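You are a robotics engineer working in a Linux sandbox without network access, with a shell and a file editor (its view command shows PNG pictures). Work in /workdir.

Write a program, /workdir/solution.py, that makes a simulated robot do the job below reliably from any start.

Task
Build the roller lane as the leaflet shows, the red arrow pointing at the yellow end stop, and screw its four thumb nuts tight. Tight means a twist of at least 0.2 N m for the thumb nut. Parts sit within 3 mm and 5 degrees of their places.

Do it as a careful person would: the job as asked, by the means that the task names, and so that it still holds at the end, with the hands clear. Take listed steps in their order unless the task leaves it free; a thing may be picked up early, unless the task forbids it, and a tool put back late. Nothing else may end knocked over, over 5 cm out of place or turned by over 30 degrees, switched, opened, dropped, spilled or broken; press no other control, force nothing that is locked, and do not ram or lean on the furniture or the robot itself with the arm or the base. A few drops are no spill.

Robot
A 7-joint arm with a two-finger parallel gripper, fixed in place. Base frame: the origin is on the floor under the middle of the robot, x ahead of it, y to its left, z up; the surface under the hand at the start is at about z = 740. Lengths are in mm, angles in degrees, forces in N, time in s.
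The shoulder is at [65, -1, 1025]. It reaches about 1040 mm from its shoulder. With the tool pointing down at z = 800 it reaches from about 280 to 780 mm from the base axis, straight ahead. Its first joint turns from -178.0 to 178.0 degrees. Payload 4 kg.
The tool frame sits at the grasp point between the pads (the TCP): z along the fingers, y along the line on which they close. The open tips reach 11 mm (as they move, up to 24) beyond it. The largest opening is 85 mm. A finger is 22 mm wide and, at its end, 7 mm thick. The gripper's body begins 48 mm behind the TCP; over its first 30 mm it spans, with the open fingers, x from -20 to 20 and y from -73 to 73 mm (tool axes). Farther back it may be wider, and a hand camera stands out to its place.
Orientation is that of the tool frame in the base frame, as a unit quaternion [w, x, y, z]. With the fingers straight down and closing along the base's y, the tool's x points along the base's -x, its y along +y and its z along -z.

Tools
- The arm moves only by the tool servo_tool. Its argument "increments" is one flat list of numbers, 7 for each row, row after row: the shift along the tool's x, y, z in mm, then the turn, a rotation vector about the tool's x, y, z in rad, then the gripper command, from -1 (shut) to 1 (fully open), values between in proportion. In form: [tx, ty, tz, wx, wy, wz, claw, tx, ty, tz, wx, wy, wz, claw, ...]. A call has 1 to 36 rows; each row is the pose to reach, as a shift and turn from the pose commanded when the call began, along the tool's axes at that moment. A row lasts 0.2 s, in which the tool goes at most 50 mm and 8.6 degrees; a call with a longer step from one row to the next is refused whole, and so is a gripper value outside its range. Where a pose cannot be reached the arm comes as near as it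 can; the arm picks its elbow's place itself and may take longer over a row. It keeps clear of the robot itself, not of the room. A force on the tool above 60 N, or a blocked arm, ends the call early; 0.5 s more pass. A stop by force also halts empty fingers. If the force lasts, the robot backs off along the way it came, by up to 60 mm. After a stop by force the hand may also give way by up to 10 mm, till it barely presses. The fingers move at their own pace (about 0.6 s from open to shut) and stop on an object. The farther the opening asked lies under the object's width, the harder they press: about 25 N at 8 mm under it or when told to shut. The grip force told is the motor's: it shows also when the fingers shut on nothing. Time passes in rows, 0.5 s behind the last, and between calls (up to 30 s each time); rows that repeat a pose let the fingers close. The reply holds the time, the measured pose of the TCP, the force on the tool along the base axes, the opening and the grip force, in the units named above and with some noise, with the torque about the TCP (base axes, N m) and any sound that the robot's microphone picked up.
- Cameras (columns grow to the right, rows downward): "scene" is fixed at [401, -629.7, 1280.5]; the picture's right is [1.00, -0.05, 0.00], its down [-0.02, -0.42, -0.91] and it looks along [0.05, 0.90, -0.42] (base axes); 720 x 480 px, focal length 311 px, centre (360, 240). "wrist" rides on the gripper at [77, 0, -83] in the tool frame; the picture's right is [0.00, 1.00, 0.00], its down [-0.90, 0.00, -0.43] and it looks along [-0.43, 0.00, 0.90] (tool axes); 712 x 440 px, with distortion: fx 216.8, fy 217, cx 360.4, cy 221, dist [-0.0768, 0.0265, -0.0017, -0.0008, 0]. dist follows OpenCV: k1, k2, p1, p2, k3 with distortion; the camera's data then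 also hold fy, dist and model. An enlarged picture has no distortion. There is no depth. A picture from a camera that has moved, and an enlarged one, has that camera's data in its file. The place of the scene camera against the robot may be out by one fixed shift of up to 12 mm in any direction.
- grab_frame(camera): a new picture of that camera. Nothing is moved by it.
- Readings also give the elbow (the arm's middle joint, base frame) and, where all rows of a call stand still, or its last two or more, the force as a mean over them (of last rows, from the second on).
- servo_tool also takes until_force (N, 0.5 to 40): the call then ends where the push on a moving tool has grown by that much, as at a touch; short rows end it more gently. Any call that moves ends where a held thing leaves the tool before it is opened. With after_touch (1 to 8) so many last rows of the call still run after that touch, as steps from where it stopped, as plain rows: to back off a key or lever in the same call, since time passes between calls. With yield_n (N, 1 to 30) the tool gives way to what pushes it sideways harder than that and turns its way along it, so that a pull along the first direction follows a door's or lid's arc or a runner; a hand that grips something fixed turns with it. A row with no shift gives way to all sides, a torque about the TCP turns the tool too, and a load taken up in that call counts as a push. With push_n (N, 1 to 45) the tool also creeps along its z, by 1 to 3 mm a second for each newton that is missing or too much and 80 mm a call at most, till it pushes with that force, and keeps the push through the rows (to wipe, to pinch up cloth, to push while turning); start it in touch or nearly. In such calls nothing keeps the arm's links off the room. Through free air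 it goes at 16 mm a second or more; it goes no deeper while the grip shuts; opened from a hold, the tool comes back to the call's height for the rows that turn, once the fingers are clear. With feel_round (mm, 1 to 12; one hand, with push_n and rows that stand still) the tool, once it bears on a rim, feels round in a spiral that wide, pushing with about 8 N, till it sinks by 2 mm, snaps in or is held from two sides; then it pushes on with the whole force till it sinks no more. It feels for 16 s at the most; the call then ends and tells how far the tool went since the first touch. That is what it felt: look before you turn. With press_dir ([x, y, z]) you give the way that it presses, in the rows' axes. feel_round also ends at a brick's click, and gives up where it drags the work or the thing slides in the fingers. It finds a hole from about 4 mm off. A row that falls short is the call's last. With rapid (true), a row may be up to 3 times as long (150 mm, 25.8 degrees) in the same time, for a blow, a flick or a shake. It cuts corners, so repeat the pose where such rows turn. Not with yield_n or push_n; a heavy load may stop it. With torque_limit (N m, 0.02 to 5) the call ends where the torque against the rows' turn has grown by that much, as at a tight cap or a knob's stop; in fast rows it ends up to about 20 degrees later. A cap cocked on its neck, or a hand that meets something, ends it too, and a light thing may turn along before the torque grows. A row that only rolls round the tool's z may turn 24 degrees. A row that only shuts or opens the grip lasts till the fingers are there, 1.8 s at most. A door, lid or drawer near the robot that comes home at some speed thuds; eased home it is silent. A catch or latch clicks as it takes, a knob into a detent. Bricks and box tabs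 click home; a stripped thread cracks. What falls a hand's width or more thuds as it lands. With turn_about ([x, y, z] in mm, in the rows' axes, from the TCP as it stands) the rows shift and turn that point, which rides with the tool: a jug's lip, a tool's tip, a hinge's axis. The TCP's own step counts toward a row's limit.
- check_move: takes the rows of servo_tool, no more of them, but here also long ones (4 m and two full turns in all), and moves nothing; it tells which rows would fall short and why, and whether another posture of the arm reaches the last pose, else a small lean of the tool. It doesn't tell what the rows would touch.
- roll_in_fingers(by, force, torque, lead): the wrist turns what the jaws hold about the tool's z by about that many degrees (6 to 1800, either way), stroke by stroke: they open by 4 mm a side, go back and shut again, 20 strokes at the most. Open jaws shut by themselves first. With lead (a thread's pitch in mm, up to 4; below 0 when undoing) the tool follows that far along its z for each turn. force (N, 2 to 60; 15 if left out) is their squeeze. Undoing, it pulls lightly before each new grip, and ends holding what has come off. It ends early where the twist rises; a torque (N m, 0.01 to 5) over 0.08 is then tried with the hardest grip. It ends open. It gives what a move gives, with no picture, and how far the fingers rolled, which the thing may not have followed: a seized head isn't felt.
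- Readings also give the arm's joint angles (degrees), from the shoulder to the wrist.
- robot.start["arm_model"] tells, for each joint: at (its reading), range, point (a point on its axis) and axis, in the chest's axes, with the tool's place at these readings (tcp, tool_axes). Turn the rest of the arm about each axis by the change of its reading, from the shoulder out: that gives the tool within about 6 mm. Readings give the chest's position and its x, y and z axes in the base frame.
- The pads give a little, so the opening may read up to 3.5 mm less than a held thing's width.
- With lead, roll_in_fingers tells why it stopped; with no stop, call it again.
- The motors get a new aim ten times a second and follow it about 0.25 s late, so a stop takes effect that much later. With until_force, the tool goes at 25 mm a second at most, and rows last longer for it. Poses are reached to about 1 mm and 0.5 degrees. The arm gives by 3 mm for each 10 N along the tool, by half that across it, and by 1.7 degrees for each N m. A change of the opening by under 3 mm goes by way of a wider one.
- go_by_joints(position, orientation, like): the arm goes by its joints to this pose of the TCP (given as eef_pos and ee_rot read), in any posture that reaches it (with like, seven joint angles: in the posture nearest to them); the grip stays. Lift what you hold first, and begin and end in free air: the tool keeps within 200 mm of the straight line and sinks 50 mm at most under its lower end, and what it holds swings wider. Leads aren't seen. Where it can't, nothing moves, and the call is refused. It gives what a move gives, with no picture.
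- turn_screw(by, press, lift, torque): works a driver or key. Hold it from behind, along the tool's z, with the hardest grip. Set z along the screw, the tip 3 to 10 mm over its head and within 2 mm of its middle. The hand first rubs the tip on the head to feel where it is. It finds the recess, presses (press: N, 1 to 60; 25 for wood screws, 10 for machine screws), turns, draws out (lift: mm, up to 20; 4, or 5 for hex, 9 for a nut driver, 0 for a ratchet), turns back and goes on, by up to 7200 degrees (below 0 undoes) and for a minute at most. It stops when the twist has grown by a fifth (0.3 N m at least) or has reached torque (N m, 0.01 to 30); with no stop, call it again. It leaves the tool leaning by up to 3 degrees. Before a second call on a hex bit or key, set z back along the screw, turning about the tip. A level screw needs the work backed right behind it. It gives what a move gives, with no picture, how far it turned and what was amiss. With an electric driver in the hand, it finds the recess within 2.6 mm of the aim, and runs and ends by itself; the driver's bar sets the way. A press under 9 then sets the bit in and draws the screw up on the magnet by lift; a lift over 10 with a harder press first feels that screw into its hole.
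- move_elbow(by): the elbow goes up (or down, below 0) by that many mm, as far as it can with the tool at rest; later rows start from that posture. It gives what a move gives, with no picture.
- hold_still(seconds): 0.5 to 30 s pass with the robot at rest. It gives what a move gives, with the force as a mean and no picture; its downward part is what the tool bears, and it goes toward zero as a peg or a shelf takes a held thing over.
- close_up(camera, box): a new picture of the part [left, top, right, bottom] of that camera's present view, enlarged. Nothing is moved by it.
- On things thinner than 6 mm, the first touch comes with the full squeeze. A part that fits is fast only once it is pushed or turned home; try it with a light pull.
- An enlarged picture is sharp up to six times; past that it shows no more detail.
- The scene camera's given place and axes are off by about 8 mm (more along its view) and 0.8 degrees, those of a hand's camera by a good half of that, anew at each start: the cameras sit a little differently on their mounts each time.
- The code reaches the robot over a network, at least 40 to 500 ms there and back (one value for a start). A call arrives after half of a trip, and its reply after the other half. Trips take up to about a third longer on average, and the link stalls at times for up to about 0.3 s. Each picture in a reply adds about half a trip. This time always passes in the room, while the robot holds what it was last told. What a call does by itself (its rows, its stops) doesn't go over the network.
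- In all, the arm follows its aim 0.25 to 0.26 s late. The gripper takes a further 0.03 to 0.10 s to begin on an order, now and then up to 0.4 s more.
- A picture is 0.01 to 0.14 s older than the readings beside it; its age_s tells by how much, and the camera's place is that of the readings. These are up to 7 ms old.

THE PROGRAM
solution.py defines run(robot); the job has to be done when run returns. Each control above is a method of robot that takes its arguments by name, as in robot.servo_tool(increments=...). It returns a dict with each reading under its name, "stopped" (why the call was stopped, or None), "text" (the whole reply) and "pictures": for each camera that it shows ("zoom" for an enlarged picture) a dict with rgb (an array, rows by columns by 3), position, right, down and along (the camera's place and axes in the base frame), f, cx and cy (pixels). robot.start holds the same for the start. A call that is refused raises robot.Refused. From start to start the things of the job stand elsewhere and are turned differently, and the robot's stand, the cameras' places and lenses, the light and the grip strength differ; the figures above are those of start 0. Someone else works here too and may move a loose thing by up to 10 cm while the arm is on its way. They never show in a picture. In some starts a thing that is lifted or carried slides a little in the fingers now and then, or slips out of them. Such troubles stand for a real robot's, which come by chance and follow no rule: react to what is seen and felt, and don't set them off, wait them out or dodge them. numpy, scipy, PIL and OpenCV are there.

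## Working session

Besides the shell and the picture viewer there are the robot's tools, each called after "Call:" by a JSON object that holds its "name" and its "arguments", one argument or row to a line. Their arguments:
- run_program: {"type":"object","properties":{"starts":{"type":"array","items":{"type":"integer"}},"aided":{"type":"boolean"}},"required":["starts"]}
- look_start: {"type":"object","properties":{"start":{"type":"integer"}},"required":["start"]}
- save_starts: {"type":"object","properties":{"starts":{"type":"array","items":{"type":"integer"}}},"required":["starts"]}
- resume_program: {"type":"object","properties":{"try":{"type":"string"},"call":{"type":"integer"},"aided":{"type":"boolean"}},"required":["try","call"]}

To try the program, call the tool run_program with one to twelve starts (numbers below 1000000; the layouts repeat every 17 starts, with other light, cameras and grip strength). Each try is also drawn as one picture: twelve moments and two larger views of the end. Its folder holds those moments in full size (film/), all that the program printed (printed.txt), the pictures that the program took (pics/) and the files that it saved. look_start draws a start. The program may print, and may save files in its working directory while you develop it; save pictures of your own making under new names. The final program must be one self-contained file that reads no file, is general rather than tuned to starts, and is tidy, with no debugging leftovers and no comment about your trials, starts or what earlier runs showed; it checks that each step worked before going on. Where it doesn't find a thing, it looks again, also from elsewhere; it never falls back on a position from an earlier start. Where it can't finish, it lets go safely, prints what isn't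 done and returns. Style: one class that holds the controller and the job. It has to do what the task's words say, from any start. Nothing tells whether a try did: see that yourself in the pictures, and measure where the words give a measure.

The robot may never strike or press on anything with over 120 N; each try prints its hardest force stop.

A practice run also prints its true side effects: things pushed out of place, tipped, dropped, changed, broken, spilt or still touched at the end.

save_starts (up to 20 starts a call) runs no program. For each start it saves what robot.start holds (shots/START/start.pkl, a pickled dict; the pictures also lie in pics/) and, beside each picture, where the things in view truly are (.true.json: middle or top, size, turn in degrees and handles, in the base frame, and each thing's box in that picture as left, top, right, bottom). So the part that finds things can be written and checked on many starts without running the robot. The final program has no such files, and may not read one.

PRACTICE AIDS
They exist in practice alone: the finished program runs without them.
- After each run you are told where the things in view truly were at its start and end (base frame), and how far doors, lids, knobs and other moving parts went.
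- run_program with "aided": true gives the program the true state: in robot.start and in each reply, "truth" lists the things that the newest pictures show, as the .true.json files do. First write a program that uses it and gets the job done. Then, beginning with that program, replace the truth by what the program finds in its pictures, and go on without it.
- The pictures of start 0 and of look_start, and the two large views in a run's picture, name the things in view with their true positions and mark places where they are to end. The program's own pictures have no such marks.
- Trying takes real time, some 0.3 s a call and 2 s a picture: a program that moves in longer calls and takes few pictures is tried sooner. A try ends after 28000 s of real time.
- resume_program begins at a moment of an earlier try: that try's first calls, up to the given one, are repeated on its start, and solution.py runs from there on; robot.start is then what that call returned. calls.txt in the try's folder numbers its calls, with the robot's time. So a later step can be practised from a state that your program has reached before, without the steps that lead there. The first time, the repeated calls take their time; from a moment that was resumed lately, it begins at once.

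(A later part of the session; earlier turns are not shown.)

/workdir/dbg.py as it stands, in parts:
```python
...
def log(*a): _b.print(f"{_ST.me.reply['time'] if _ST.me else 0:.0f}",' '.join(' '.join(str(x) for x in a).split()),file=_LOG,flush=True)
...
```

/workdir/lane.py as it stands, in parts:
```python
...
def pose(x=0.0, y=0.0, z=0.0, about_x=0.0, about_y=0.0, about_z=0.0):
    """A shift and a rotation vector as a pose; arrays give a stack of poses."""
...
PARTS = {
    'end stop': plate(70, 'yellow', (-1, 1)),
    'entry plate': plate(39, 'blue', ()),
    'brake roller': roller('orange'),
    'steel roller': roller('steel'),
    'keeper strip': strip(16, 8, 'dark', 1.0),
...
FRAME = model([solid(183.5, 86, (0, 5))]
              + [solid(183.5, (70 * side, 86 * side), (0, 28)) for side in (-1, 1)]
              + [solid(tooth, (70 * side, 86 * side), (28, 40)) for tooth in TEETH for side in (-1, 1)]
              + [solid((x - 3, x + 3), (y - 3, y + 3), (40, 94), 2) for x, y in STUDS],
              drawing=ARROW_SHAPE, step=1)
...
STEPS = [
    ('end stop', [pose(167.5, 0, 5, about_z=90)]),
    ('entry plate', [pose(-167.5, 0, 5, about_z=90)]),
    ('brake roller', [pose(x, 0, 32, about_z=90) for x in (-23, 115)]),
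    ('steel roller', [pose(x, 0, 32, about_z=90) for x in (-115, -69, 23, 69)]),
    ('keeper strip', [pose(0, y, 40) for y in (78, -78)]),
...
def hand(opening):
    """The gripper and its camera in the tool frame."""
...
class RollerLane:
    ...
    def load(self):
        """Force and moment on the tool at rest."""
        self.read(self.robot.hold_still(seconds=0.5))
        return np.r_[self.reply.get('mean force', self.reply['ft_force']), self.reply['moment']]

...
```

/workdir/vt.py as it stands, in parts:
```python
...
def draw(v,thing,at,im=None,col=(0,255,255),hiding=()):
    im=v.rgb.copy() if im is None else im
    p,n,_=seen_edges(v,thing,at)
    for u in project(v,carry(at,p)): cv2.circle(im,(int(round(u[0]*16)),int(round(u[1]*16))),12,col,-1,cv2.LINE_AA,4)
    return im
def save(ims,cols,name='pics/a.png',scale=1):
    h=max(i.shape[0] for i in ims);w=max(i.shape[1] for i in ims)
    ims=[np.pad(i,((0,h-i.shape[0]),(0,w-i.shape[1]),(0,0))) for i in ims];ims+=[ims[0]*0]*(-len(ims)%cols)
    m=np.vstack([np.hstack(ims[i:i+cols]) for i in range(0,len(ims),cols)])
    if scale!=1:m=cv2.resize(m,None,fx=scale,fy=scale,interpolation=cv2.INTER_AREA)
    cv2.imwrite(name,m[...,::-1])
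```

```bash
cd /workdir && grep -v ' mv \| load \| plan \|locate.*, \|frame_in_place.*True' runs/010_start3/log.txt | cut -c1-150 | sed 's/stopped in row \([0-9]*\).*/stop\1/'
```

```text
7 swing [ -70. 18. 1. 83. -0. 80. -109.] [-54. -7. 1. 119. 1. 37. -1.]
52 calibrate True 0.7085798722557248 [-2.6 3.7 -2.9 0.3 0.2 -0. ] [-0.73 0.14 1.08] [ 463. -169.7 739.4 0. 0. 88.5] ([463.0, -170.0, 787.0], 89.0)
52 parts 5 {'end': [[382, 366]], 'ent': [[568, -644]], 'bra': [[394, -483], [546, -501]], 'ste': [[751, -464], [447, -497], [343, -477], [489, -489]],
52 PICK end stop call 41
86 locate [43] 0.78 0.83 [380.6 366.1 739.4 11.2] moved [-1. 0.3 0. -0. ] TRUE-off [0.6 0.8 0.6] tilt 0
103 hold 55 0.77 seen [ 0. -0.2 -5.3 -0. 0.3 -0. ] TRUE-off [ 0.1 0.1 -0.9] tilt 0 w 6.1
113 lowered [39 0] [ 0.6 -0. 0.1 0.2 -0.1 0.1] 11s
120 seen 67 True 0.75 [-0.9 0.5 0.3 0. 0.3 -0. ] TRUE-off [-0.8 -0.3 0.6] tilt 0
120 PICK entry plate call 67
125 locate [69] 0.64 0.69 [ 568.4 -643.9 739.4 7.2] moved [0. 0.4 0. 0.1] TRUE-off [0.7 0.8 0.1] tilt 0
134 ! servo_tool stop5
136 PRINT the entry plate slipped out of the fingers
137 PICK entry plate call 77
154 parts 80 {'end': [], 'ent': [[562, -650]], 'bra': [[394, -483], [546, -501]], 'ste': [[747, -460], [448, -495], [341, -521], [489, -489]], 'kee': 
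182 swing [ 17. -10. -57. 121. -23. 36. 25.] [ 80. -6. -4. 122. -2. 33. 3.]
192 locate [103] 0.65 0.76 [ 562.3 -650. 739.4 7.6] moved [0.3 0.1 0. 0. ] TRUE-off [-0.2 1. 0.1] tilt 0
206 hold 113 0.70 seen [ 1.8 0.1 0.8 0. -1.9 0. ] TRUE-off [ 0.9 -0. -2.1] tilt 0 w 6.1
215 lowered [39 0] [ 0.9 0.1 -1.9 -0. -0. 0.4] 8s
220 seen 123 True 0.75 [-1. 0.2 -1.1 0. 0.2 0.5] TRUE-off [-1.3 -0.2 0.1] tilt 0
220 PICK brake roller call 123
224 swing [-26. 31. 35. 103. -47. 48. 86.] [-50. 28. -0. 102. -24. 39. 66.]
228 locate [127] 0.71 0.91 [ 543.6 -495.4 759.4 83. ] moved [ 5.4 2.6 6. -0.2] TRUE-off [-0.5 -0.5 0.6] tilt 0
243 hold 137 0.71 seen [-0.5 0. 0.2 0. 0.5 -0. ] TRUE-off [ 0.4 -0.6 -0.4] tilt 0 w 27.6
249 lowered [26 0] [ 0.2 -0.9 0.2 0.5 0.2 -0.3] 7s
255 seen 146 True 0.71 [ 0.9 -0.2 -2.7 0. 0.4 0. ] TRUE-off [ 0.4 -0.7 0.6] tilt 0
255 PICK brake roller call 146
259 locate [148] 0.70 0.92 [ 394.8 -477.2 759.4 82.9] moved [ 5.7 -0.1 6. 0.1] TRUE-off [-0.8 -0.2 0.6] tilt 0
274 hold 158 0.70 seen [-1. 0.3 1.6 0. 0.2 0. ] TRUE-off [ 0.1 0.3 -0.4] tilt 8 w 28.1
281 lowered [26 0] [ 1.6 0.1 0.1 -0. 0.1 -0.2] 7s
286 seen 167 True 0.79 [ 2. 0.2 -1.7 0. 0.6 0. ] TRUE-off [ 0.9 -0.8 0.6] tilt 0
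286 PICK steel roller call 167
291 locate [169] 0.23 0.58 [ 340.6 -502.9 759.4 86.4] moved [17.6 3.1 0. 3.9] TRUE-off [31.2 -3.4 0.6] tilt 0
291 PRINT the steel roller is not where it was
293 PICK steel roller call 170
308 parts 173 {'end': [], 'ent': [], 'bra': [], 'ste': [[448, -497], [746, -459], [498, -501], [344, -477]], 'kee': [[514, 174], [517, 116]], 'spa': [
334 swing [ 51. -6. -29. 122. -11. 33. 12.] [ 80. -6. -3. 122. -3. 32. 4.]
343 locate [196] 0.59 0.99 [ 345.5 -471.1 759.4 82.9] moved [ 5.8 -0.8 6. 0.2] TRUE-off [-0.8 -0.6 0.6] tilt 0
358 hold 206 0.65 seen [-0.2 0.1 -0.9 0. 1.3 -0. ] TRUE-off [ 0.7 -0.1 -0.7] tilt 1 w 27.5
366 lowered [26 0] [ 0.8 0.4 0.1 -0. 0. 0.1] 8s
371 seen 216 True 0.69 [ 1.6 1. -0.8 0. 0.7 0.2] TRUE-off [1. 0.3 0.6] tilt 0
371 PICK steel roller call 216
375 locate [218] 0.60 0.99 [ 444.9 -483.7 759.4 82.7] moved [13. 4. 6. -3.3] TRUE-off [-0.3 -0.2 0.6] tilt 0
390 hold 228 0.64 seen [-1.1 0.1 1.5 0. -0.8 0. ] TRUE-off [-0.1 0.2 -0.7] tilt 1 w 27.5
398 lowered [26 0] [ 1.3 0.4 0. 0. -0.1 -0. ] 8s
404 seen 238 True 0.71 [ 1.6 1.1 -1.2 0. 0.6 0.1] TRUE-off [1.2 0.3 0.6] tilt 0
404 PICK steel roller call 238
408 locate [240] 0.61 1.00 [ 494.7 -489.7 759.4 82.8] moved [10.6 4.3 6. -2.9] TRUE-off [-0.4 0.7 0.6] tilt 0
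422 hold 250 0.67 seen [-2.5 0.1 1.5 -0. 0.4 0. ] TRUE-off [-1.2 0.3 1.4] tilt 0 w 27.6
442 lowered [26 0] [-0.4 -0.3 1.3 -0.2 -0.2 -0. ] 20s
448 seen 270 True 0.70 [ 1.8 0.3 -1.1 0. 0.5 0. ] TRUE-off [1.5 0.3 0.6] tilt 0
448 PICK steel roller call 270
453 locate [272] 0.55 0.97 [ 749.2 -464.7 753.4 109.7] moved [-6.5 -0.7 -6. -0.5] TRUE-off [ 0.7 -0. 0.6] tilt 0
470 hold 282 0.74 seen [ 1.6 0.1 -0.7 0. -2.2 0. ] TRUE-off [ 0.5 0.5 -0.6] tilt 0 w 27.7
476 lowered [26 0] [-0.4 0.2 0.1 -0.1 0.4 -0.2] 7s
482 seen 291 True 0.68 [ 0.4 -0. -3. 0. 0.9 -0.3] TRUE-off [0.7 0.3 0.6] tilt 0
499 measure_frame 300 0.74 [-0. 0. -0.] [ 462.9 -169.7 88.5] ([463.0, -170.0, 787.0], 89.0)
499 PICK keeper strip call 300
504 swing [ 23. 22. 44. 107. 4. 48. -68.] [ -9. 18. 2. 106. 24. 52. -87.]
507 locate [304] 0.75 0.95 [510.8 115. 751.4 6.3] moved [-6.5 0.1 12. -0.1] TRUE-off [0.2 0. 0.6] tilt 0
522 hold 314 0.73 seen [ 0.7 0.2 -0.3 -0. -1.1 0.2] TRUE-off [ 0.1 0. -0.3] tilt 0 w 15.7
530 lowered [59. 49.] [ 0. -0.2 48. 0.1 -0.1 -0.2] 8s
536 lowered [49. 33.] [-0.3 0.1 32.9 0.1 0.2 -0.3] 6s
543 lowered [33. 0.] [ 0.1 0.6 -0.3 -0.1 -0.4 0. ] 7s
548 seen 334 True 0.68 [-0.5 -0.3 -0.3 0. 0.1 0. ] TRUE-off [-0.2 -1.1 0.6] tilt 0
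548 PICK keeper strip call 334
552 locate [336] 0.72 0.96 [505.6 162.6 751.4 6.3] moved [ -9.5 -10.3 12. 0.2] TRUE-off [0.5 0.3 0.6] tilt 0
567 hold 346 0.77 seen [ 0.4 0.2 -0.8 0. -1.4 0.1] TRUE-off [ 0.3 0.4 -1.3] tilt 0 w 15.8
573 lowered [59. 49.] [ 0.2 -0.6 49.4 0.1 0.2 -0.2] 7s
579 lowered [49. 33.] [-0.2 0.2 33.3 0.1 0.1 -0.2] 6s
581 ! servo_tool stop13
586 lowered [33. 0.] [-0.7 -0. 0. 0.2 0. 0.3] 7s
591 seen 364 True 0.71 [ 0.2 0.1 -1.4 -0. -0.4 0.2] TRUE-off [ 0.7 -0.1 0.6] tilt 0
605 measure_frame 373 0.65 [-0. 0.7 0.1] [ 462.2 -169.8 88.6] ([463.0, -170.0, 787.0], 89.0)
605 PICK spacer call 373
610 locate [375] 0.84 0.88 [320.3 169.9 739.4 0. ] moved [ 0.5 -0.3 0. 0. ] TRUE-off [-0.3 1.1 0.6] tilt 0
625 hold 385 0.65 seen [-2.5 0.2 3.5 0. -0. 0. ] TRUE-off [ 0.2 0.3 -0.7] tilt 0 w 15.7
634 lowered [51. 0.] [-0.4 0.5 -0.1 -0.1 0.3 0.1] 8s
640 seen 394 True 0.82 [ 0.1 -0. -0.1 0. 0. 0. ] TRUE-off [-0.1 -0.2 0.6] tilt 0
640 PICK spacer call 394
644 locate [396] 0.81 0.80 [302.9 -2. 739.4 0. ] moved [-0.5 -0.1 -0. 0. ] TRUE-off [0.1 1. 0.6] tilt 0
657 hold 406 0.69 seen [-1.4 0.4 1.2 0. 0. -0. ] TRUE-off [ 0.8 0.3 -1.2] tilt 0 w 16.0
666 lowered [51. 0.] [-0.7 -0.5 0.1 0.1 0.3 0. ] 9s
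672 seen 416 True 0.79 [-1.1 -0.5 -0.1 0. 0. 0. ] TRUE-off [-0.1 -0.3 0.6] tilt 0
672 PICK spacer call 416
676 swing [-30. 21. -44. 112. 25. 63. 32.] [ 4. 15. 0. 113. 10. 58. 49.]
679 locate [420] 0.80 0.87 [635.5 -59. 739.4 0. ] moved [-0.8 0.1 -0. 0. ] TRUE-off [0.5 1. 0.6] tilt 0
691 frame_in_place 428 False 0.66 [0.1 1.4 0.3]
704 measure_frame 437 0.68 [-0. -0.5 -0. ] [ 462.7 -169.8 88.6] ([463.0, -170.0, 787.0], 89.0)
708 hold 440 0.58 seen [-4.4 0.2 1.7 0. -0. 0. ] TRUE-off [ 0. -0.6 -4.1] tilt 0 w 15.5
717 lowered [51. 0.] [-0.4 -0.3 -3. -0.1 -0. 0.1] 9s
723 seen 450 True 0.73 [-0.3 0.8 -0.1 0. 0. -0. ] TRUE-off [-0.3 0.2 0.6] tilt 0
723 PICK spacer call 450
739 parts 453 {'end': [], 'ent': [], 'bra': [], 'ste': [], 'kee': [], 'spa': [[570, -311]], 'gui': [[494, 266], [500, 214]], 'thu': [[320, -339], [293
751 swing [ 23. -8. -53. 122. -20. 34. 21.] [ 82. -6. -2. 123. -1. 31. 1.]
758 locate [475] 0.09 0.00 [ 569.3 -305.6 739.4 0. ] moved [-1. 5.8 0. 0. ] TRUE-off [-32.3 -9.4 48.6] tilt 0
758 PRINT the spacer is not where it was
760 PICK spacer call 476
776 parts 479 {'end': [], 'ent': [], 'bra': [], 'ste': [], 'kee': [], 'spa': [[568, -312]], 'gui': [[500, 215], [494, 266]], 'thu': [[320, -339], [293
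792 locate [499] 0.12 0.00 [ 562.4 -306.8 739.4 0. ] moved [-5.7 5. 0. 0. ] TRUE-off [-25.4 -8.2 48.6] tilt 0
792 PRINT the spacer is not where it was
793 PICK spacer call 500
810 parts 503 {'end': [], 'ent': [], 'bra': [], 'ste': [], 'kee': [], 'spa': [[550, -340]], 'gui': [[500, 215], [494, 266]], 'thu': [[320, -339], [293
821 swing [ 44. -6. -37. 122. -10. 32. 11.] [ 80. -5. -5. 123. -1. 31. 2.]
829 locate [525] 0.23 0.00 [ 548.8 -347.9 739.4 0. ] moved [-1. -8.2 0. 0. ] TRUE-off [-11.8 32.9 48.6] tilt 0
829 PRINT the spacer is not where it was
830 PICK spacer call 526
847 parts 529 {'end': [], 'ent': [], 'bra': [], 'ste': [], 'kee': [], 'spa': [[570, -311]], 'gui': [[500, 215], [504, 265]], 'thu': [[320, -339], [293
862 locate [549] 0.11 0.00 [ 562.7 -303.9 739.4 0. ] moved [-7.5 7.1 -0. 0. ] TRUE-off [-25.7 -11.1 48.6] tilt 0
862 PRINT the spacer is not where it was
864 PICK spacer call 550
880 parts 553 {'end': [], 'ent': [], 'bra': [], 'ste': [], 'kee': [], 'spa': [[569, -311]], 'gui': [[494, 266], [506, 219]], 'thu': [[320, -339], [293
891 swing [ 43. -5. -38. 122. -9. 32. 9.] [ 86. -5. 1. 123. 1. 31. -2.]
899 locate [575] 0.12 0.00 [ 562.5 -312.8 739.4 0. ] moved [-7. -1.4 -0. 0. ] TRUE-off [-25.5 -2.2 48.6] tilt 0
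899 PRINT the spacer is not where it was
900 PRINT Stopped: the spacer could not be fitted. Not done: spacer, guide rail, guide rail, thumb nut, thumb nut, thumb nut, thumb nut.
```

```bash
cd /workdir && grep -v ' mv \| load \| plan \|locate\|frame_in_place.*True\|PICK' runs/010_start2/log.txt | cut -c1-130 | sed 's/stopped in row \([0-9]*\).*/stop\1/'; ls -la --time-style=full-iso runs/010_start*/log.txt; cat runs/010_start1/printed.txt | tail; tail -3 runs/010_start1/calls.txt | cut -c1-200
```

```text
9 swing [ 4. 14. 29. 90. -7. 78. -154.] [-16. -7. 2. 119. 1. 37. -0.]
51 calibrate True 0.7431845278221417 [ 0.1 -0.5 5. -0.2 -0.5 -0.1] [ 0.62 -0.3 1.11] [ 486.7 -183.5 739.6 0. 0. -81.6] ([487.0, -1
51 parts 5 {'end': [[468, 321]], 'ent': [[364, -715]], 'bra': [[543, -522], [390, -525]], 'ste': [[491, -518], [441, -519], [499, 
84 swing [-15. 35. 33. 95. -40. 68. -49.] [-36. 32. 1. 94. -23. 60. -64.]
103 hold 55 0.81 seen [-0.4 0.1 -0.2 -0. 0.4 -0. ] TRUE-off [ 0.3 -0.6 -0.7] tilt 0 w 5.7
113 lowered [39 0] [-0.2 -0.1 0. -0. -0.1 -0. ] 10s
119 seen 67 True 0.76 [-0.3 0. 0.7 0. -0.3 -0. ] TRUE-off [-0.2 0.2 0.4] tilt 0
138 hold 79 0.74 seen [ 1.1 0.1 5.4 -0. -1.7 -0. ] TRUE-off [ 1.2 0.2 -0.3] tilt 0 w 6.0
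146 lowered [39 0] [-0.1 0.6 0.2 -0.1 0.1 0.1] 8s
151 seen 89 True 0.78 [ 0.4 -0.4 -1.8 0. -0.5 0. ] TRUE-off [ 0.8 -0.3 -0.1] tilt 0
169 hold 101 0.70 seen [-0.1 0.1 1.4 -0. -0.3 -0. ] TRUE-off [ 0.7 0.4 -0.5] tilt 8 w 27.6
175 lowered [26 0] [ 1. -0.4 0.3 -0.1 0.4 -0. ] 6s
180 seen 110 True 0.77 [-1.1 -0.6 -3. 0. -0.1 0.1] TRUE-off [-0.4 -0.2 0.4] tilt 0
200 hold 124 0.79 seen [ 0.3 0.1 0.8 -0. 1.4 0. ] TRUE-off [ 1.1 0. -0.2] tilt 8 w 28.1
206 lowered [26 0] [-0.6 1. 0. 0.3 0.1 -0. ] 6s
211 seen 133 True 0.77 [ 0.7 -0.6 -2.2 0. -1.7 0. ] TRUE-off [1.5 0.1 0.4] tilt 0
230 hold 146 0.70 seen [-0.1 0.1 0.1 -0. 0.4 0. ] TRUE-off [ 0.5 -0.3 0.1] tilt 8 w 27.4
236 lowered [26 0] [-1.5 -0.3 0.2 -0.2 0.2 -0.2] 6s
241 seen 155 True 0.68 [ 1.3 -0.7 -1.7 0. -0.5 0.1] TRUE-off [ 2.1 -0.6 0.4] tilt 0
259 hold 167 0.67 seen [ 0.2 0.1 0.6 -0. 0.3 0. ] TRUE-off [ 0.7 -0.3 -0.3] tilt 0 w 27.4
267 lowered [26 0] [-0.1 0.7 0.1 0. 0.2 -0.2] 8s
272 seen 178 True 0.69 [ 0.4 -0.9 -1.2 0. -0.9 -0. ] TRUE-off [ 1.3 -0.9 0.4] tilt 0
290 hold 190 0.75 seen [-0.6 0.3 0.4 -0. 0.9 0. ] TRUE-off [0.6 0.8 0.1] tilt 1 w 27.5
298 lowered [26 0] [-0.6 0.1 0.1 0.3 -0. 0. ] 8s
303 seen 201 True 0.68 [ 0.4 -0.2 -2. 0. -0.6 0. ] TRUE-off [1. 0.1 0.4] tilt 0
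307 swing [-62. 28. -37. 110. 7. 31. 34.] [-36. 23. -0. 111. -25. 34. 63.]
310 PRINT the steel roller is not where it was
326 parts 209 {'end': [], 'ent': [], 'bra': [], 'ste': [[341, -523]], 'kee': [[529, 121], [527, 72]], 'spa': [[344, 139], [314, 34
351 swing [ -6. -9. 44. 123. 16. 34. -15.] [-52. -6. 3. 122. 0. 33. 0.]
367 hold 242 0.65 seen [-0.4 0.1 -1.8 0. 1.7 -0. ] TRUE-off [-0.2 0.3 -1. ] tilt 0 w 27.6
373 lowered [26 0] [-0.8 0. 0.1 0.1 -0. -0. ] 6s
379 seen 251 True 0.71 [ 0.3 -0. -1. -0. -0.7 0.1] TRUE-off [ 1.2 -0.4 0.4] tilt 0
389 measure_frame 260 0.77 [ 0. -0.1 0. ] [ 486.6 -183.6 -81.6] ([487.0, -184.0, 787.0], -82.0)
405 frame_in_place 270 False 0.45 [ 0.8 0.5 -0.2]
418 measure_frame 279 0.74 [ 0. 0.1 -0. ] [ 486.8 -183.6 -81.6] ([487.0, -184.0, 787.0], -82.0)
421 hold 282 0.78 seen [ 0.7 0.2 2.2 -0. -0.2 0.1] TRUE-off [-0.2 -0.5 -0.2] tilt 0 w 16.1
429 lowered [59. 49.] [ 0.2 0.5 50.1 0.2 0.1 0. ] 8s
436 lowered [49. 33.] [-0.2 -0.6 32.9 0.2 -0.1 0. ] 8s
444 lowered [33. 0.] [ 0.1 0.2 0.1 -0.1 0.1 0. ] 8s
450 seen 305 True 0.69 [-0.1 0.1 2.2 0. 1.1 0.1] TRUE-off [-0.1 0.1 0.4] tilt 0
466 hold 317 0.82 seen [ 0.6 0.1 1.1 0. -0.9 -0.1] TRUE-off [-0.2 -0.3 -0.6] tilt 0 w 15.8
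473 lowered [59. 49.] [ 0.9 0.4 48.4 -0.1 -0.1 -0.1] 7s
480 lowered [49. 33.] [ 0.7 -0. 33.4 0.3 -0.2 0. ] 7s
485 ! servo_tool stop13
489 lowered [33. 0.] [ 0.6 0.1 -0. -0. -0.2 -0.1] 9s
494 seen 341 True 0.62 [ 0.8 0.3 0.2 0. 1.9 -0.2] TRUE-off [1.1 0.3 0.4] tilt 0
507 measure_frame 350 0.70 [ 0.1 -0.9 0. ] [ 485.8 -183.8 -81.5] ([487.0, -184.0, 787.0], -82.0)
524 hold 362 0.61 seen [-2.9 0.3 2.7 -0. -0. 0. ] TRUE-off [-0.1 0.5 -1.1] tilt 0 w 15.6
534 lowered [51. 0.] [ 0.7 0. -0.3 0. -0.4 0. ] 11s
540 seen 374 True 0.72 [ 0.3 0.3 -0.4 0. 0. -0. ] TRUE-off [0.3 1. 0.4] tilt 0
555 hold 386 0.68 seen [-2.9 0.3 2.7 -0. -0. 0. ] TRUE-off [-0.2 0.4 -0.6] tilt 1 w 16.1
562 lowered [51. 0.] [ 1.5 0.5 -0.2 -0.3 -0.1 -0.3] 8s
568 seen 395 True 0.82 [ 0.8 0.4 -0.4 0. 0. -0. ] TRUE-off [1.4 0.8 0.4] tilt 0
581 hold 407 0.68 seen [-1.5 0.2 0.8 -0. -0. -0. ] TRUE-off [-0.7 0.3 -0.9] tilt 0 w 16.2
589 lowered [51. 0.] [1. 0. 0. 0. 0.1 0.1] 8s
595 seen 416 True 0.81 [ 0.1 0.2 -0.4 0. 0. -0. ] TRUE-off [0.2 0.3 0.4] tilt 0
608 frame_in_place 426 False 0.70 [ 0.5 1.7 -0.1]
620 measure_frame 435 0.70 [-0.1 -0.1 0. ] [ 485.8 -183.7 -81.5] ([487.0, -184.0, 787.0], -82.0)
624 hold 438 0.69 seen [-3. 0.3 2.1 -0. 0. -0. ] TRUE-off [-0.9 -0.5 -0.8] tilt 0 w 15.9
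632 lowered [51. 0.] [ 0.4 0.8 -0.1 0.1 0.1 0.4] 8s
637 seen 447 True 0.80 [-0.3 -0.1 -0.4 0. 0. 0. ] TRUE-off [-0.6 0.4 0.4] tilt 0
655 hold 460 0.80 seen [ 1. 0.1 2.5 -0. -0.3 -0. ] TRUE-off [ 0.4 0.1 -1. ] tilt 0 w 22.2
660 lowered [29. 19.] [ 1.2 0.6 18.3 0.1 -0.1 -0.2] 5s
674 ! servo_tool stop4
681 ! servo_tool stop4
688 lowered [19. 3.] [-0.2 0.6 2.6 0.2 -0. -0.1] 29s
694 lowered [3. 0.] [ 0.3 0.2 -0.4 -0.2 -0.3 0. ] 5s
699 seen 500 True 0.78 [ 1. 0. -1.4 -0. 0.7 -0.2] TRUE-off [ 0.8 -0. 0.4] tilt 0
715 frame_in_place 510 False 0.66 [ 0.1 1.9 -0.2]
728 measure_frame 519 0.70 [-0.1 1.1 -0. ] [ 486.8 -183.5 -81.5] ([487.0, -184.0, 787.0], -82.0)
732 hold 522 0.79 seen [ 0.4 0.3 3.2 0. 0.9 -0. ] w 21.9
736 lowered [29. 19.] [ 0.4 -0. 18.8 0.3 0.1 0.1] 5s
742 lowered [19. 3.] [ 0.5 -0.1 4.3 -0.1 -0.1 -0. ] 5s
744 ! servo_tool stop3
747 lowered [3. 0.] [-0.5 -0.1 -0.2 -0.1 0.3 0.1] 6s
752 seen 540 True 0.78 [ 0.9 0.2 -1.6 0. 0.6 0.1]
765 measure_frame 549 0.72 [-0.2 -0.1 0. ] [ 486.7 -183.3 -81.5] ([487.0, -184.0, 787.0], -82.0)
781 hold 561 0.65 seen [-5.1 0. 5.6 0. -0. -0. ] w 26.6
786 lowered [17. 8.3] [ 0. 0.5 5.8 -0. -0.3 0.1] 5s
788 screw call 566
899 ! servo_tool stop4
905 ! roll_in_fingers the twist at the wrist rose to the torque asked for []
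917 screwed 17.0 the twist at the wrist rose to the torque asked for
921 seen 625 True 0.73 [ 1.2 -1.2 -2.2 0. 0. -0. ]
937 hold 637 0.63 seen [-4.3 0.2 4.7 -0. 0. 0. ] w 26.7
942 lowered [17. 8.3] [-0.4 0.1 5.8 0.1 -0. 0.1] 5s
943 screw call 642
1054 ! servo_tool stop4
1058 ! roll_in_fingers the twist at the wrist rose to the torque asked for []
1070 screwed 11.0 the twist at the wrist rose to the torque asked for
1074 seen 697 True 0.72 [ 0.5 -2.2 -3.2 0. 0. -0. ]
1089 hold 709 0.64 seen [-2. 0.3 2.1 -0. -0. 0. ] w 26.9
1094 lowered [17. 8.3] [ 0.3 0.4 6.8 -0.3 0.2 0.1] 5s
1095 screw call 714
1194 ! servo_tool stop5
1199 ! roll_in_fingers the twist at the wrist rose to the torque asked for []
1212 screwed 28.0 the twist at the wrist rose to the torque asked for
1216 seen 765 True 0.72 [ 0.7 -1.8 -2.3 0. 0. -0. ]
1232 hold 779 0.62 seen [-5.4 0.1 5.8 -0. 0. -0. ] w 26.1
1240 lowered [17. 8.3] [-0.5 0.5 5.6 -0.1 0. -0.2] 8s
1241 screw call 787
1348 ! servo_tool stop5
1356 ! roll_in_fingers the twist at the wrist rose to the torque asked for []
1368 screwed 11.0 the twist at the wrist rose to the torque asked for
1372 seen 842 True 0.73 [-0.4 -2.5 -2.2 0. 0. -0. ]
1372 PRINT The lane is built and its four nuts are tight.
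-rw-r--r-- 1 agent agent 101451 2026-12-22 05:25:53.542352333 +0000 runs/010_start1/log.txt
-rw-r--r-- 1 agent agent  85874 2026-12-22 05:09:45.940862528 +0000 runs/010_start2/log.txt
-rw-r--r-- 1 agent agent  52635 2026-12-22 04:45:41.862868527 +0000 runs/010_start3/log.txt
376 the steel roller is not where it was
650 the keeper strip does not go in
1322 the thumb nut is not where it was
1891 The lane is built and its four nuts are tight.
995 1891.6 s close_up
996 1893.2 s servo_tool
997 1895.2 s servo_tool
```

```bash
cd /workdir && awk '$1>=120 && $1<=138' runs/010_start3/log.txt | cut -c1-230; sed -n 70,78p runs/010_start3/calls.txt | cut -c1-300; echo; awk '$1>=587 && $1<=662' runs/010_start1/log.txt | cut -c1-150
```

```text
120 mv 2 [466.7 -3.3 929.5] miss [ 0.1 0.1 -0.3 0. 0. 0.1] True F [0.1, -0.3, 0.9] [-0.02, -0.02, -0.01] w 70.0 [ 0 20 0 104 0 55 -1]
120 seen 67 True 0.75 [-0.9 0.5 0.3 0. 0.3 -0. ] TRUE-off [-0.8 -0.3 0.6] tilt 0
120 PICK entry plate call 67
120 plan (180, 20, 16) 28
125 mv 21 [ 559.2 -640. 893. ] miss [ 2.8 0.6 -2.9 0.2 0. -0.1] True F [0.0, 0.6, 0.0] [0.0, -0.02, -0.03] w 70.0 [-58 65 -8 31 -4 62 67]
125 locate [69] 0.64 0.69 [ 568.4 -643.9 739.4 7.2] moved [0. 0.4 0. 0.1] TRUE-off [0.7 0.8 0.1] tilt 0
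127 mv 3 [ 542.5 -630. 823.6] miss [-0.4 -0.9 1.1 -0.2 -0.4 -0.2] True F [-0.2, 0.8, -0.3] [-0.03, -0.07, 0.04] w 32.0 [-60 64 -9 46 -4 47 70]
127 locate [69, 71] 0.66 0.85 [ 568.6 -643.9 739.4 7.2] moved [ 0.2 -0.1 0. -0.1] TRUE-off [0.5 0.9 0.1] tilt 0
129 mv 2 [ 549. -633.7 808.3] miss [-1.1 0. 1.5 -0.2 0.1 -0.1] True F [0.2, 0.2, -0.1] [-0.01, -0.01, -0.05] w 32.0 [-60 66 -9 44 -4 46 70]
130 mv 1 [ 549. -633.7 808.3] miss [-0.2 -0.2 -0.6 0.2 0.2 -0. ] True F [0.1, 1.3, -0.2] [0.0, 0.01, -0.02] w 32.0 [-60 66 -9 44 -4 47 70]
132 mv 6 [ 559.4 -639.7 783. ] miss [ 1.5 0.7 1.3 -0. -0.3 0.2] True F [-0.7, -0.6, 0.0] [-0.03, 0.0, -0.01] w 32.0 [-58 71 -9 39 -4 48 69]
134 ! servo_tool stopped in row 5: the held thing left the tool; the commanded pose is []
136 mv 4 [ 544.7 -630.7 823.1] miss [-0.8 -0.6 0. 0. -0. -0. ] False F [-0.1, 0.3, -0.5] [-0.03, 0.0, 0.01] w 0.0 [-60 64 -9 45 -4 48 69]
136 PRINT the entry plate slipped out of the fingers
137 mv 3 [ 543.9 -630.3 889.4] miss [ 0.4 -0.2 0.2 -0. 0. 0. ] True F [-0.3, -0.2, -1.2] [-0.02, 0.02, -0.01] w 0.0 [-59 61 -9 41 -4 56 68]
137 PICK entry plate call 77
70 127.0 s servo_tool
71 127.2 s close_up
72 128.9 s servo_tool
73 129.9 s servo_tool
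74 132.0 s servo_tool
75 133.5 s servo_tool
76 135.6 s servo_tool
77 137.1 s servo_tool
78 138.7 s servo_tool

587 mv 1 [ 593.7 -115.2 873.3] miss [-0.5 -0. -0.6 0.1 -0.1 -0.2] True F [0.7, -0.1, -0.7] [-0.04, 0.02, -0.02] w 16.2 [-14 41 -3 80 2 59 -81]
587 hold 320 0.70 seen [ 1. 0.3 0.5 -0. -0.2 -0.1] TRUE-off [ 0.5 0.2 -0.7] tilt 0 w 16.2
589 mv 1 [ 593.7 -115.2 865.3] miss [ 0.3 0. 0.2 -0. 0. -0.2] True F [0.4, 0.7, 0.1] [-0.03, 0.0, 0.01] w 16.2 [-14 42 -3 80 2 58 -81]
590 load [-0.01 0.4 -0.68 -0.01 0.03 -0.02]
592 mv 4 [ 593.7 -115.2 855.3] miss [-0. -0.5 0.3 0. 0. 0.3] True F [0.4, 0.3, -0.7] [-0.04, 0.06, 0.05] w 16.2 [-14 42 -2 81 2 57 -81]
593 load [-0.14 0.25 -0.58 -0.02 -0.02 0.06]
593 lowered [59. 49.] [-0. 0.8 49. -0. -0. -0.3] 7s
595 mv 1 [ 593.7 -115.2 855.3] miss [ 0.3 -0.4 -1.2 0. 0. 0.3] True F [-0.3, 0.9, -0.4] [-0.03, 0.01, -0.02] w 16.2 [-14 42 -2 81 2 57 -81]
596 load [-0.21 0.19 -0.52 -0.02 -0.01 0. ]
598 mv 6 [ 593.7 -115.2 839.3] miss [-0. 0.2 -0.8 0.1 -0.6 0.1] True F [2.8, 1.2, 0.8] [0.31, -0.07, -0.17] w 16.2 [-14 43 -3 82 2 55 -80]
600 load [ 2.52 0.77 1.23 0.3 -0.06 -0.17]
601 mv 1 [ 593.7 -115.2 846.6] miss [-0.2 0.1 0.9 -0.2 0.1 0.1] True F [1.6, 2.9, -0.6] [0.03, -0.02, -0.3] w 16.2 [-13 43 -2 81 2 56 -81]
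602 load [ 1.88 2.65 -0.32 0.03 -0.04 -0.31]
604 mv 3 [ 593.7 -115.2 839.3] miss [-0. -0.5 0.1 -0.2 -0.3 -0.1] True F [1.5, -0.1, 0.4] [0.32, -0.04, -0.22] w 16.2 [-14 44 -2 81 2 55 -80]
605 load [ 0.9 0.04 1.39 0.29 -0.02 -0.14]
606 mv 1 [ 593.7 -116.2 845.5] miss [-1.2 -0.1 0.3 0. 0.5 -0.1] True F [1.4, 2.0, -1.3] [-0.06, -0.05, -0.13] w 16.2 [-13 43 -2 82 2 55 -81]
608 mv 1 [ 593.7 -116.2 845.5] miss [-1.2 -0.2 0.3 0. 0.3 -0.1] True F [0.4, 4.5, -0.1] [-0.03, -0.04, -0.16] w 16.2 [-13 43 -2 82 2 55 -81]
609 mv 1 [ 593.7 -116.2 845.5] miss [-1. 0. 0.2 0.2 0.1 -0.2] True F [2.4, 4.1, -1.8] [-0.11, -0.05, -0.33] w 16.2 [-14 43 -2 82 2 55 -81]
610 mv 1 [ 593.7 -116.2 845.5] miss [-0.9 0.2 -0.4 -0.1 -0.1 -0.1] True F [1.8, 4.7, -1.7] [-0.11, -0.04, -0.14] w 16.2 [-14 43 -2 81 2 56 -81]
612 load [ 1.78 4.84 -0.97 -0.09 -0.07 -0.15]
613 mv 3 [ 593.7 -116.2 839.3] miss [-0.8 -0.5 -0.7 -0.1 -0.4 -0.1] True F [1.1, 5.6, 0.8] [0.1, -0.04, -0.12] w 16.2 [-15 44 -4 81 2 55 -81]
615 load [ 1.49 4.71 0.17 0.13 -0.03 -0.15]
616 mv 1 [ 593.8 -114.2 845.5] miss [ 0.9 -0.3 1.6 0.1 0.2 -0.1] True F [1.7, 3.1, -1.2] [-0.03, -0.02, -0.11] w 16.2 [-14 43 -3 82 3 55 -82]
617 mv 1 [ 593.8 -114.2 845.5] miss [ 1. -0.1 0.5 0.1 0.2 -0.1] True F [1.5, 3.7, -1.2] [-0.09, -0.04, -0.18] w 16.2 [-14 43 -3 82 3 55 -82]
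619 mv 1 [ 593.8 -114.2 845.5] miss [ 1. -0.2 -0.8 -0. -0.2 0.1] True F [1.6, 2.3, -0.5] [0.09, 0.0, -0.01] w 16.2 [-14 43 -3 81 2 56 -82]
620 mv 1 [ 593.8 -114.2 845.5] miss [ 1. -0.2 -0.8 -0. -0.2 0.1] True F [2.2, 2.4, -0.4] [0.03, -0.02, -0.05] w 16.2 [-14 43 -3 81 2 56 -82]
621 load [ 1.4 1.78 -0.24 0.07 0. -0.07]
621 ! servo_tool stopped in row 4: the force on the tool changed by as much as was aske []
623 mv 3 [ 593.8 -114.2 839.3] miss [ 1. 0.3 -5. 0.2 0.4 0.1] False F [1.0, 1.8, 0.5] [-0.02, -0.03, 0.02] w 16.2 [-14 43 -3 82 3 55 -82]
624 load [ 0.43 0.2 0.14 -0.02 -0.04 -0.01]
626 mv 1 [ 594.7 -115.3 845.5] miss [ 0.2 0.3 0.8 -0.1 0.2 0.1] True F [-0.6, 0.4, -0.6] [-0.02, -0.02, 0.0] w 16.2 [-14 43 -3 81 3 56 -82]
627 load [-0.23 1.18 -0.62 -0.02 0. -0.01]
627 ! servo_tool stopped in row 3: the force on the tool changed by as much as was aske []
629 mv 2 [ 594.7 -115.3 839.3] miss [-0.2 0. -4.9 0.2 0.1 0.1] False F [0.1, -0.1, 0.8] [-0.04, -0.01, 0.02] w 16.2 [-14 43 -3 82 2 55 -82]
630 load [-0.02 0.2 0.13 0.02 0.01 0.05]
631 mv 1 [ 592.7 -115.2 845.5] miss [-0. -0.7 0.3 0.2 0.2 0.1] True F [1.3, 0.8, 0.0] [-0.03, 0.0, -0.04] w 16.2 [-14 43 -3 82 2 55 -82]
633 load [ 1.02 1.61 -0.24 -0.03 0.01 -0.01]
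633 ! servo_tool stopped in row 3: the force on the tool changed by as much as was aske []
634 mv 2 [ 592.7 -115.2 839.3] miss [ 0.1 -1.1 -4.9 -0.2 -0.1 0.1] False F [0.1, 0.5, 0.3] [-0.11, -0.01, -0.11] w 16.2 [-14 43 -3 81 2 56 -81]
636 load [ 0.69 0.51 0.16 -0.07 0.03 0.01]
637 mv 1 [ 594.1 -115.2 845.5] miss [-0.1 -0. 0.2 0.3 0.3 0.3] True F [0.8, 0.5, -0.7] [-0.02, -0.02, -0.2] w 16.2 [-14 43 -3 82 2 55 -82]
638 mv 1 [ 594.1 -115.2 845.5] miss [-0.2 -0.4 -0.3 0.2 -0.3 0. ] True F [-0.1, 1.5, -0.4] [-0.06, 0.0, -0.25] w 16.2 [-14 43 -3 81 2 56 -81]
639 load [ 0.15 1.21 -0.94 -0.04 0. -0.23]
639 ! servo_tool stopped in row 4: the force on the tool changed by as much as was aske []
641 mv 3 [ 594.1 -115.2 839.3] miss [ 0.2 -0.4 -4.7 -0.1 -0.1 0. ] False F [-0.4, -0.1, 0.7] [0.07, -0.03, -0.27] w 16.2 [-14 43 -3 81 2 56 -81]
642 load [ 0.35 0.4 0.23 0.08 -0.02 -0.24]
644 mv 1 [ 593.4 -115.2 845.5] miss [-0.9 -0.4 0.2 -0. -0.2 0. ] True F [1.6, 0.4, -0.9] [0.03, -0.01, 0.09] w 16.2 [-14 43 -3 82 2 56 -82]
645 mv 1 [ 593.4 -115.2 845.5] miss [-0.5 -0.3 -0.2 0.2 -0. -0.1] True F [1.6, 0.6, -0.3] [0.0, -0.07, 0.17] w 16.2 [-14 43 -3 82 2 56 -81]
646 load [ 1.88 1.37 -0.13 0.03 -0.04 0.17]
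648 mv 3 [ 593.4 -115.2 839.3] miss [-0.1 -0.3 -2.5 0.1 0.2 0. ] True F [1.2, 2.5, 3.4] [-0.22, 0.0, 0.08] w 16.2 [-14 43 -2 82 2 55 -82]
650 load [ 0.97 3.19 4.78 -0.2 -0.01 0.05]
650 PRINT the keeper strip does not go in
651 mv 2 [ 593.7 -115.1 889.2] miss [-0. 2. 3.1 -0.2 -0.2 0.2] True F [-0.5, 0.1, -0.9] [-0.05, 0.02, 0.01] w 16.2 [-14 40 -2 79 2 61 -81]
656 mv 17 [517. 181.8 808.3] miss [ 0.6 2.5 -0.1 0.1 0. -0.1] True F [-0.5, 0.1, -1.0] [-0.01, -0.04, -0.02] w 16.2 [ 6 44 -24 95 23 47 -38]
656 ! servo_tool stopped in row 13: the force on the tool changed by as much as was ask []
659 mv 12 [517. 181.8 775.3] miss [ 1.2 0. -2.7 -0.1 -0.1 0. ] False F [0.4, 0.3, 0.6] [0.0, 0.05, -0.05] w 16.2 [ 8 46 -23 96 24 43 -39]
662 mv 4 [518.2 181.9 886.4] miss [-0. 0.7 -0.8 -0. 0.1 0. ] True F [-0.1, 0.2, 1.3] [0.0, 0.03, 0.02] w 24.1 [ 5 37 -26 90 18 58 -34]
662 PICK keeper strip call 369
662 plan (180, 0, 0) 1
```

```bash
cd /workdir && cat vt.py | head -40; awk '$1>=1400 && $1<=1720' runs/010_start1/log.txt | grep ' mv ' | awk 'NR%4==0' | sed 's/miss.*True//' | cut -c1-130 | head -30
```

```text
from vis import *
import pickle,time,sys,glob
np.set_printoptions(precision=2,suppress=True,linewidth=200)
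S=[17,20,22,23,25,28,31,33]
def toolpose(p,q):
    T=np.eye(4);T[:3,3]=p;T[:3,:3]=Rotation.from_quat(np.roll(q,-1)).as_matrix();return T
def mk(v,corr=np.eye(4),bias=np.zeros(3),mat=None):
    T=np.eye(4);T[:3,:3]=Rotation.from_matrix(np.c_[v['right'],v['down'],v['along']]).as_matrix();T[:3,3]=v['position']-bias
    rgb=v['rgb'];tool=toolpose(v['tcp'],v['rot']) if 'tcp' in v else None
    return Record(rgb=rgb,log=np.log(rgb.astype(np.float32)+8),raw=T,pose=T@corr,f=float(v['f']),centre=np.float32([v['cx'],v['cy']]),size=np.array(rgb.shape[1::-1]),maps={},mat=mat,tool=tool,hiding=[(hand(v['width']),tool)] if tool is not None else [],truth=v.get('truth'),width=v.get('width'))
def ld(run,n,**k): return mk(pickle.load(open(f'{run}/{n}.pkl','rb')),**k)
def th(v,name):
    t=v.truth;t=t['things'] if isinstance(t,dict) else t
    return [x for x in t if x['name']==name]
def draw(v,thing,at,im=None,col=(0,255,255),hiding=()):
    im=v.rgb.copy() if im is None else im
    p,n,_=seen_edges(v,thing,at)
    for u in project(v,carry(at,p)): cv2.circle(im,(int(round(u[0]*16)),int(round(u[1]*16))),12,col,-1,cv2.LINE_AA,4)
    return im
def save(ims,cols,name='pics/a.png',scale=1):
    h=max(i.shape[0] for i in ims);w=max(i.shape[1] for i in ims)
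    ims=[np.pad(i,((0,h-i.shape[0]),(0,w-i.shape[1]),(0,0))) for i in ims];ims+=[ims[0]*0]*(-len(ims)%cols)
    m=np.vstack([np.hstack(ims[i:i+cols]) for i in range(0,len(ims),cols)])
    if scale!=1:m=cv2.resize(m,None,fx=scale,fy=scale,interpolation=cv2.INTER_AREA)
    cv2.imwrite(name,m[...,::-1])
1410 mv 1 [443.6 80.2 850.6]  F [-0.8, -0.5, 1.0] [0.0, 0.02, 0.0] w 38.7 [-12 31 -33 112 24 43 127]
1426 mv 1 [443.6 80.2 850.6]  F [-0.1, -0.6, 0.5] [-0.02, 0.01, -0.04] w 37.0 [-33 57 -80 112 61 70 92]
1441 mv 1 [443.6 80.2 850.6]  F [0.5, -0.3, -0.2] [0.01, -0.02, 0.02] w 37.1 [-34 57 -80 112 61 70 92]
1457 mv 1 [443.6 80.2 850.6]  F [0.1, 0.4, 0.1] [-0.05, 0.04, -0.01] w 36.5 [-33 54 -76 111 58 67 94]
1472 mv 1 [443.6 80.2 850.6]  F [-0.8, -0.3, -0.1] [0.03, 0.01, 0.0] w 37.4 [-32 50 -72 112 55 63 97]
1494 mv 14 [443.6 80.2 849.6]  F [-0.5, -5.0, 0.6] [0.04, -0.02, 0.02] w 25.9 [ 60 50 78 115 -54 66 -95]
1516 mv 14 [443.6 80.2 850.6]  F [0.1, -0.1, -0.4] [-0.02, 0.01, -0.03] w 37.3 [-33 56 -78 111 60 69 93]
1525 mv 1 [443.6 80.2 850.6]  F [-0.4, 0.2, -0.7] [-0.03, 0.03, 0.01] w 37.3 [ -3 29 -20 113 15 41 46]
1543 mv 3 [444.9 80.5 875.5]  F [0.4, -0.3, -0.6] [0.02, 0.0, 0.0] w 37.2 [ 1 25 -14 111 9 44 26]
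1552 mv 3 [323.3 -12.6 813.7]  F [0.1, 0.5, 0.7] [0.04, 0.01, -0.02] w 39.3 [ -4 26 -2 129 3 35 0]
1564 mv 15 [ 589.9 -215.2 894.1]  F [0.0, -0.1, 0.0] [0.0, 0.01, 0.06] w 26.8 [-18 46 18 67 -22 74 -53]
1572 mv 4 [ 589.9 -215.2 856.9]  F [0.3, 2.3, 3.4] [-0.03, -0.18, -0.02] w 26.8 [-18 48 18 70 -24 70 -52]
1591 mv 14 [ 590.1 -210.8 849.6]  F [-1.0, 1.5, 2.8] [0.04, 0.0, 0.01] w 26.0 [ 9 60 68 77 -55 78 -114]
1612 mv 14 [ 590.1 -210.8 850.6]  F [-0.3, -0.5, -0.3] [0.0, -0.02, 0.01] w 37.3 [-50 64 -68 74 58 78 114]
1629 mv 1 [ 590.1 -210.8 850.6]  F [0.3, -0.3, 0.1] [0.0, 0.02, -0.03] w 37.4 [-48 59 -58 74 49 73 118]
1645 mv 1 [ 590.1 -210.8 850.6]  F [-1.0, -0.4, 0.1] [-0.02, 0.0, 0.02] w 37.1 [-49 62 -65 74 55 77 115]
1661 mv 1 [ 590.1 -210.8 850.6]  F [-0.8, -0.2, 0.7] [-0.01, -0.01, 0.0] w 37.2 [-50 64 -68 73 58 79 113]
1678 mv 14 [ 590.1 -210.8 850.6]  F [0.0, -0.7, -1.1] [-0.01, 0.02, -0.01] w 37.2 [-50 64 -69 74 58 79 114]
1694 mv 1 [ 590.1 -210.8 850.6]  F [-0.1, -0.5, -0.7] [-0.01, -0.01, -0.01] w 36.9 [-51 64 -70 74 60 79 112]
1717 mv 3 [ 590.5 -211.2 875.8]  F [0.5, -0.2, 0.7] [0.0, 0.0, 0.03] w 37.6 [-28 44 -11 73 8 63 30]
```

```bash
cd /workdir && cat >> vt.py <<'EOF'
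def lv(run,n):
    d=pickle.load(open(f'runs/{run}/v{n:04d}.pkl','rb'));v=Record(**d);v.rgb=cv2.imdecode(v.jpg,1);v.log=np.log(v.rgb.astype(np.float32)+8);v.maps={}
    v.hiding=[(hand(v.width),v.tool)]
    if v.held:v.hiding.append((PARTS[v.held[0]],v.tool@v.held[1]))
    v.lane=[] if v.frame is None else [(FRAME,v.frame)]+[(PARTS[n],v.frame@p) for n,p in v.placed]
    return v
def ids(run): return sorted(int(f[-8:-4]) for f in glob.glob(f'runs/{run}/v*.pkl'))
EOF
cat > a1.py <<'EOF'
from vt import *
ims=[]
for r,n in [('010_start1',685),('010_start1',424),('010_start1',742),('010_start1',746),('010_start3',440),('010_start1',436)]:
    v=lv(r,n)
    if v.held:
        v.hiding=v.hiding[:1];ims.append(draw(v,PARTS[v.held[0]],v.tool@v.held[1]))
    elif n==742: ims.append(draw(v,PARTS['thumb nut'],v.frame@STEPS[-1][1][0]))
    elif n==436: ims.append(draw(v,PARTS['spacer'],v.frame@STEPS[5][1][0]))
    else: ims.append(draw(v,PARTS['thumb nut'],pose(380.9,-181.2,739.6)))
save(ims,2)
EOF
python a1.py
```

```text
(no output)
```

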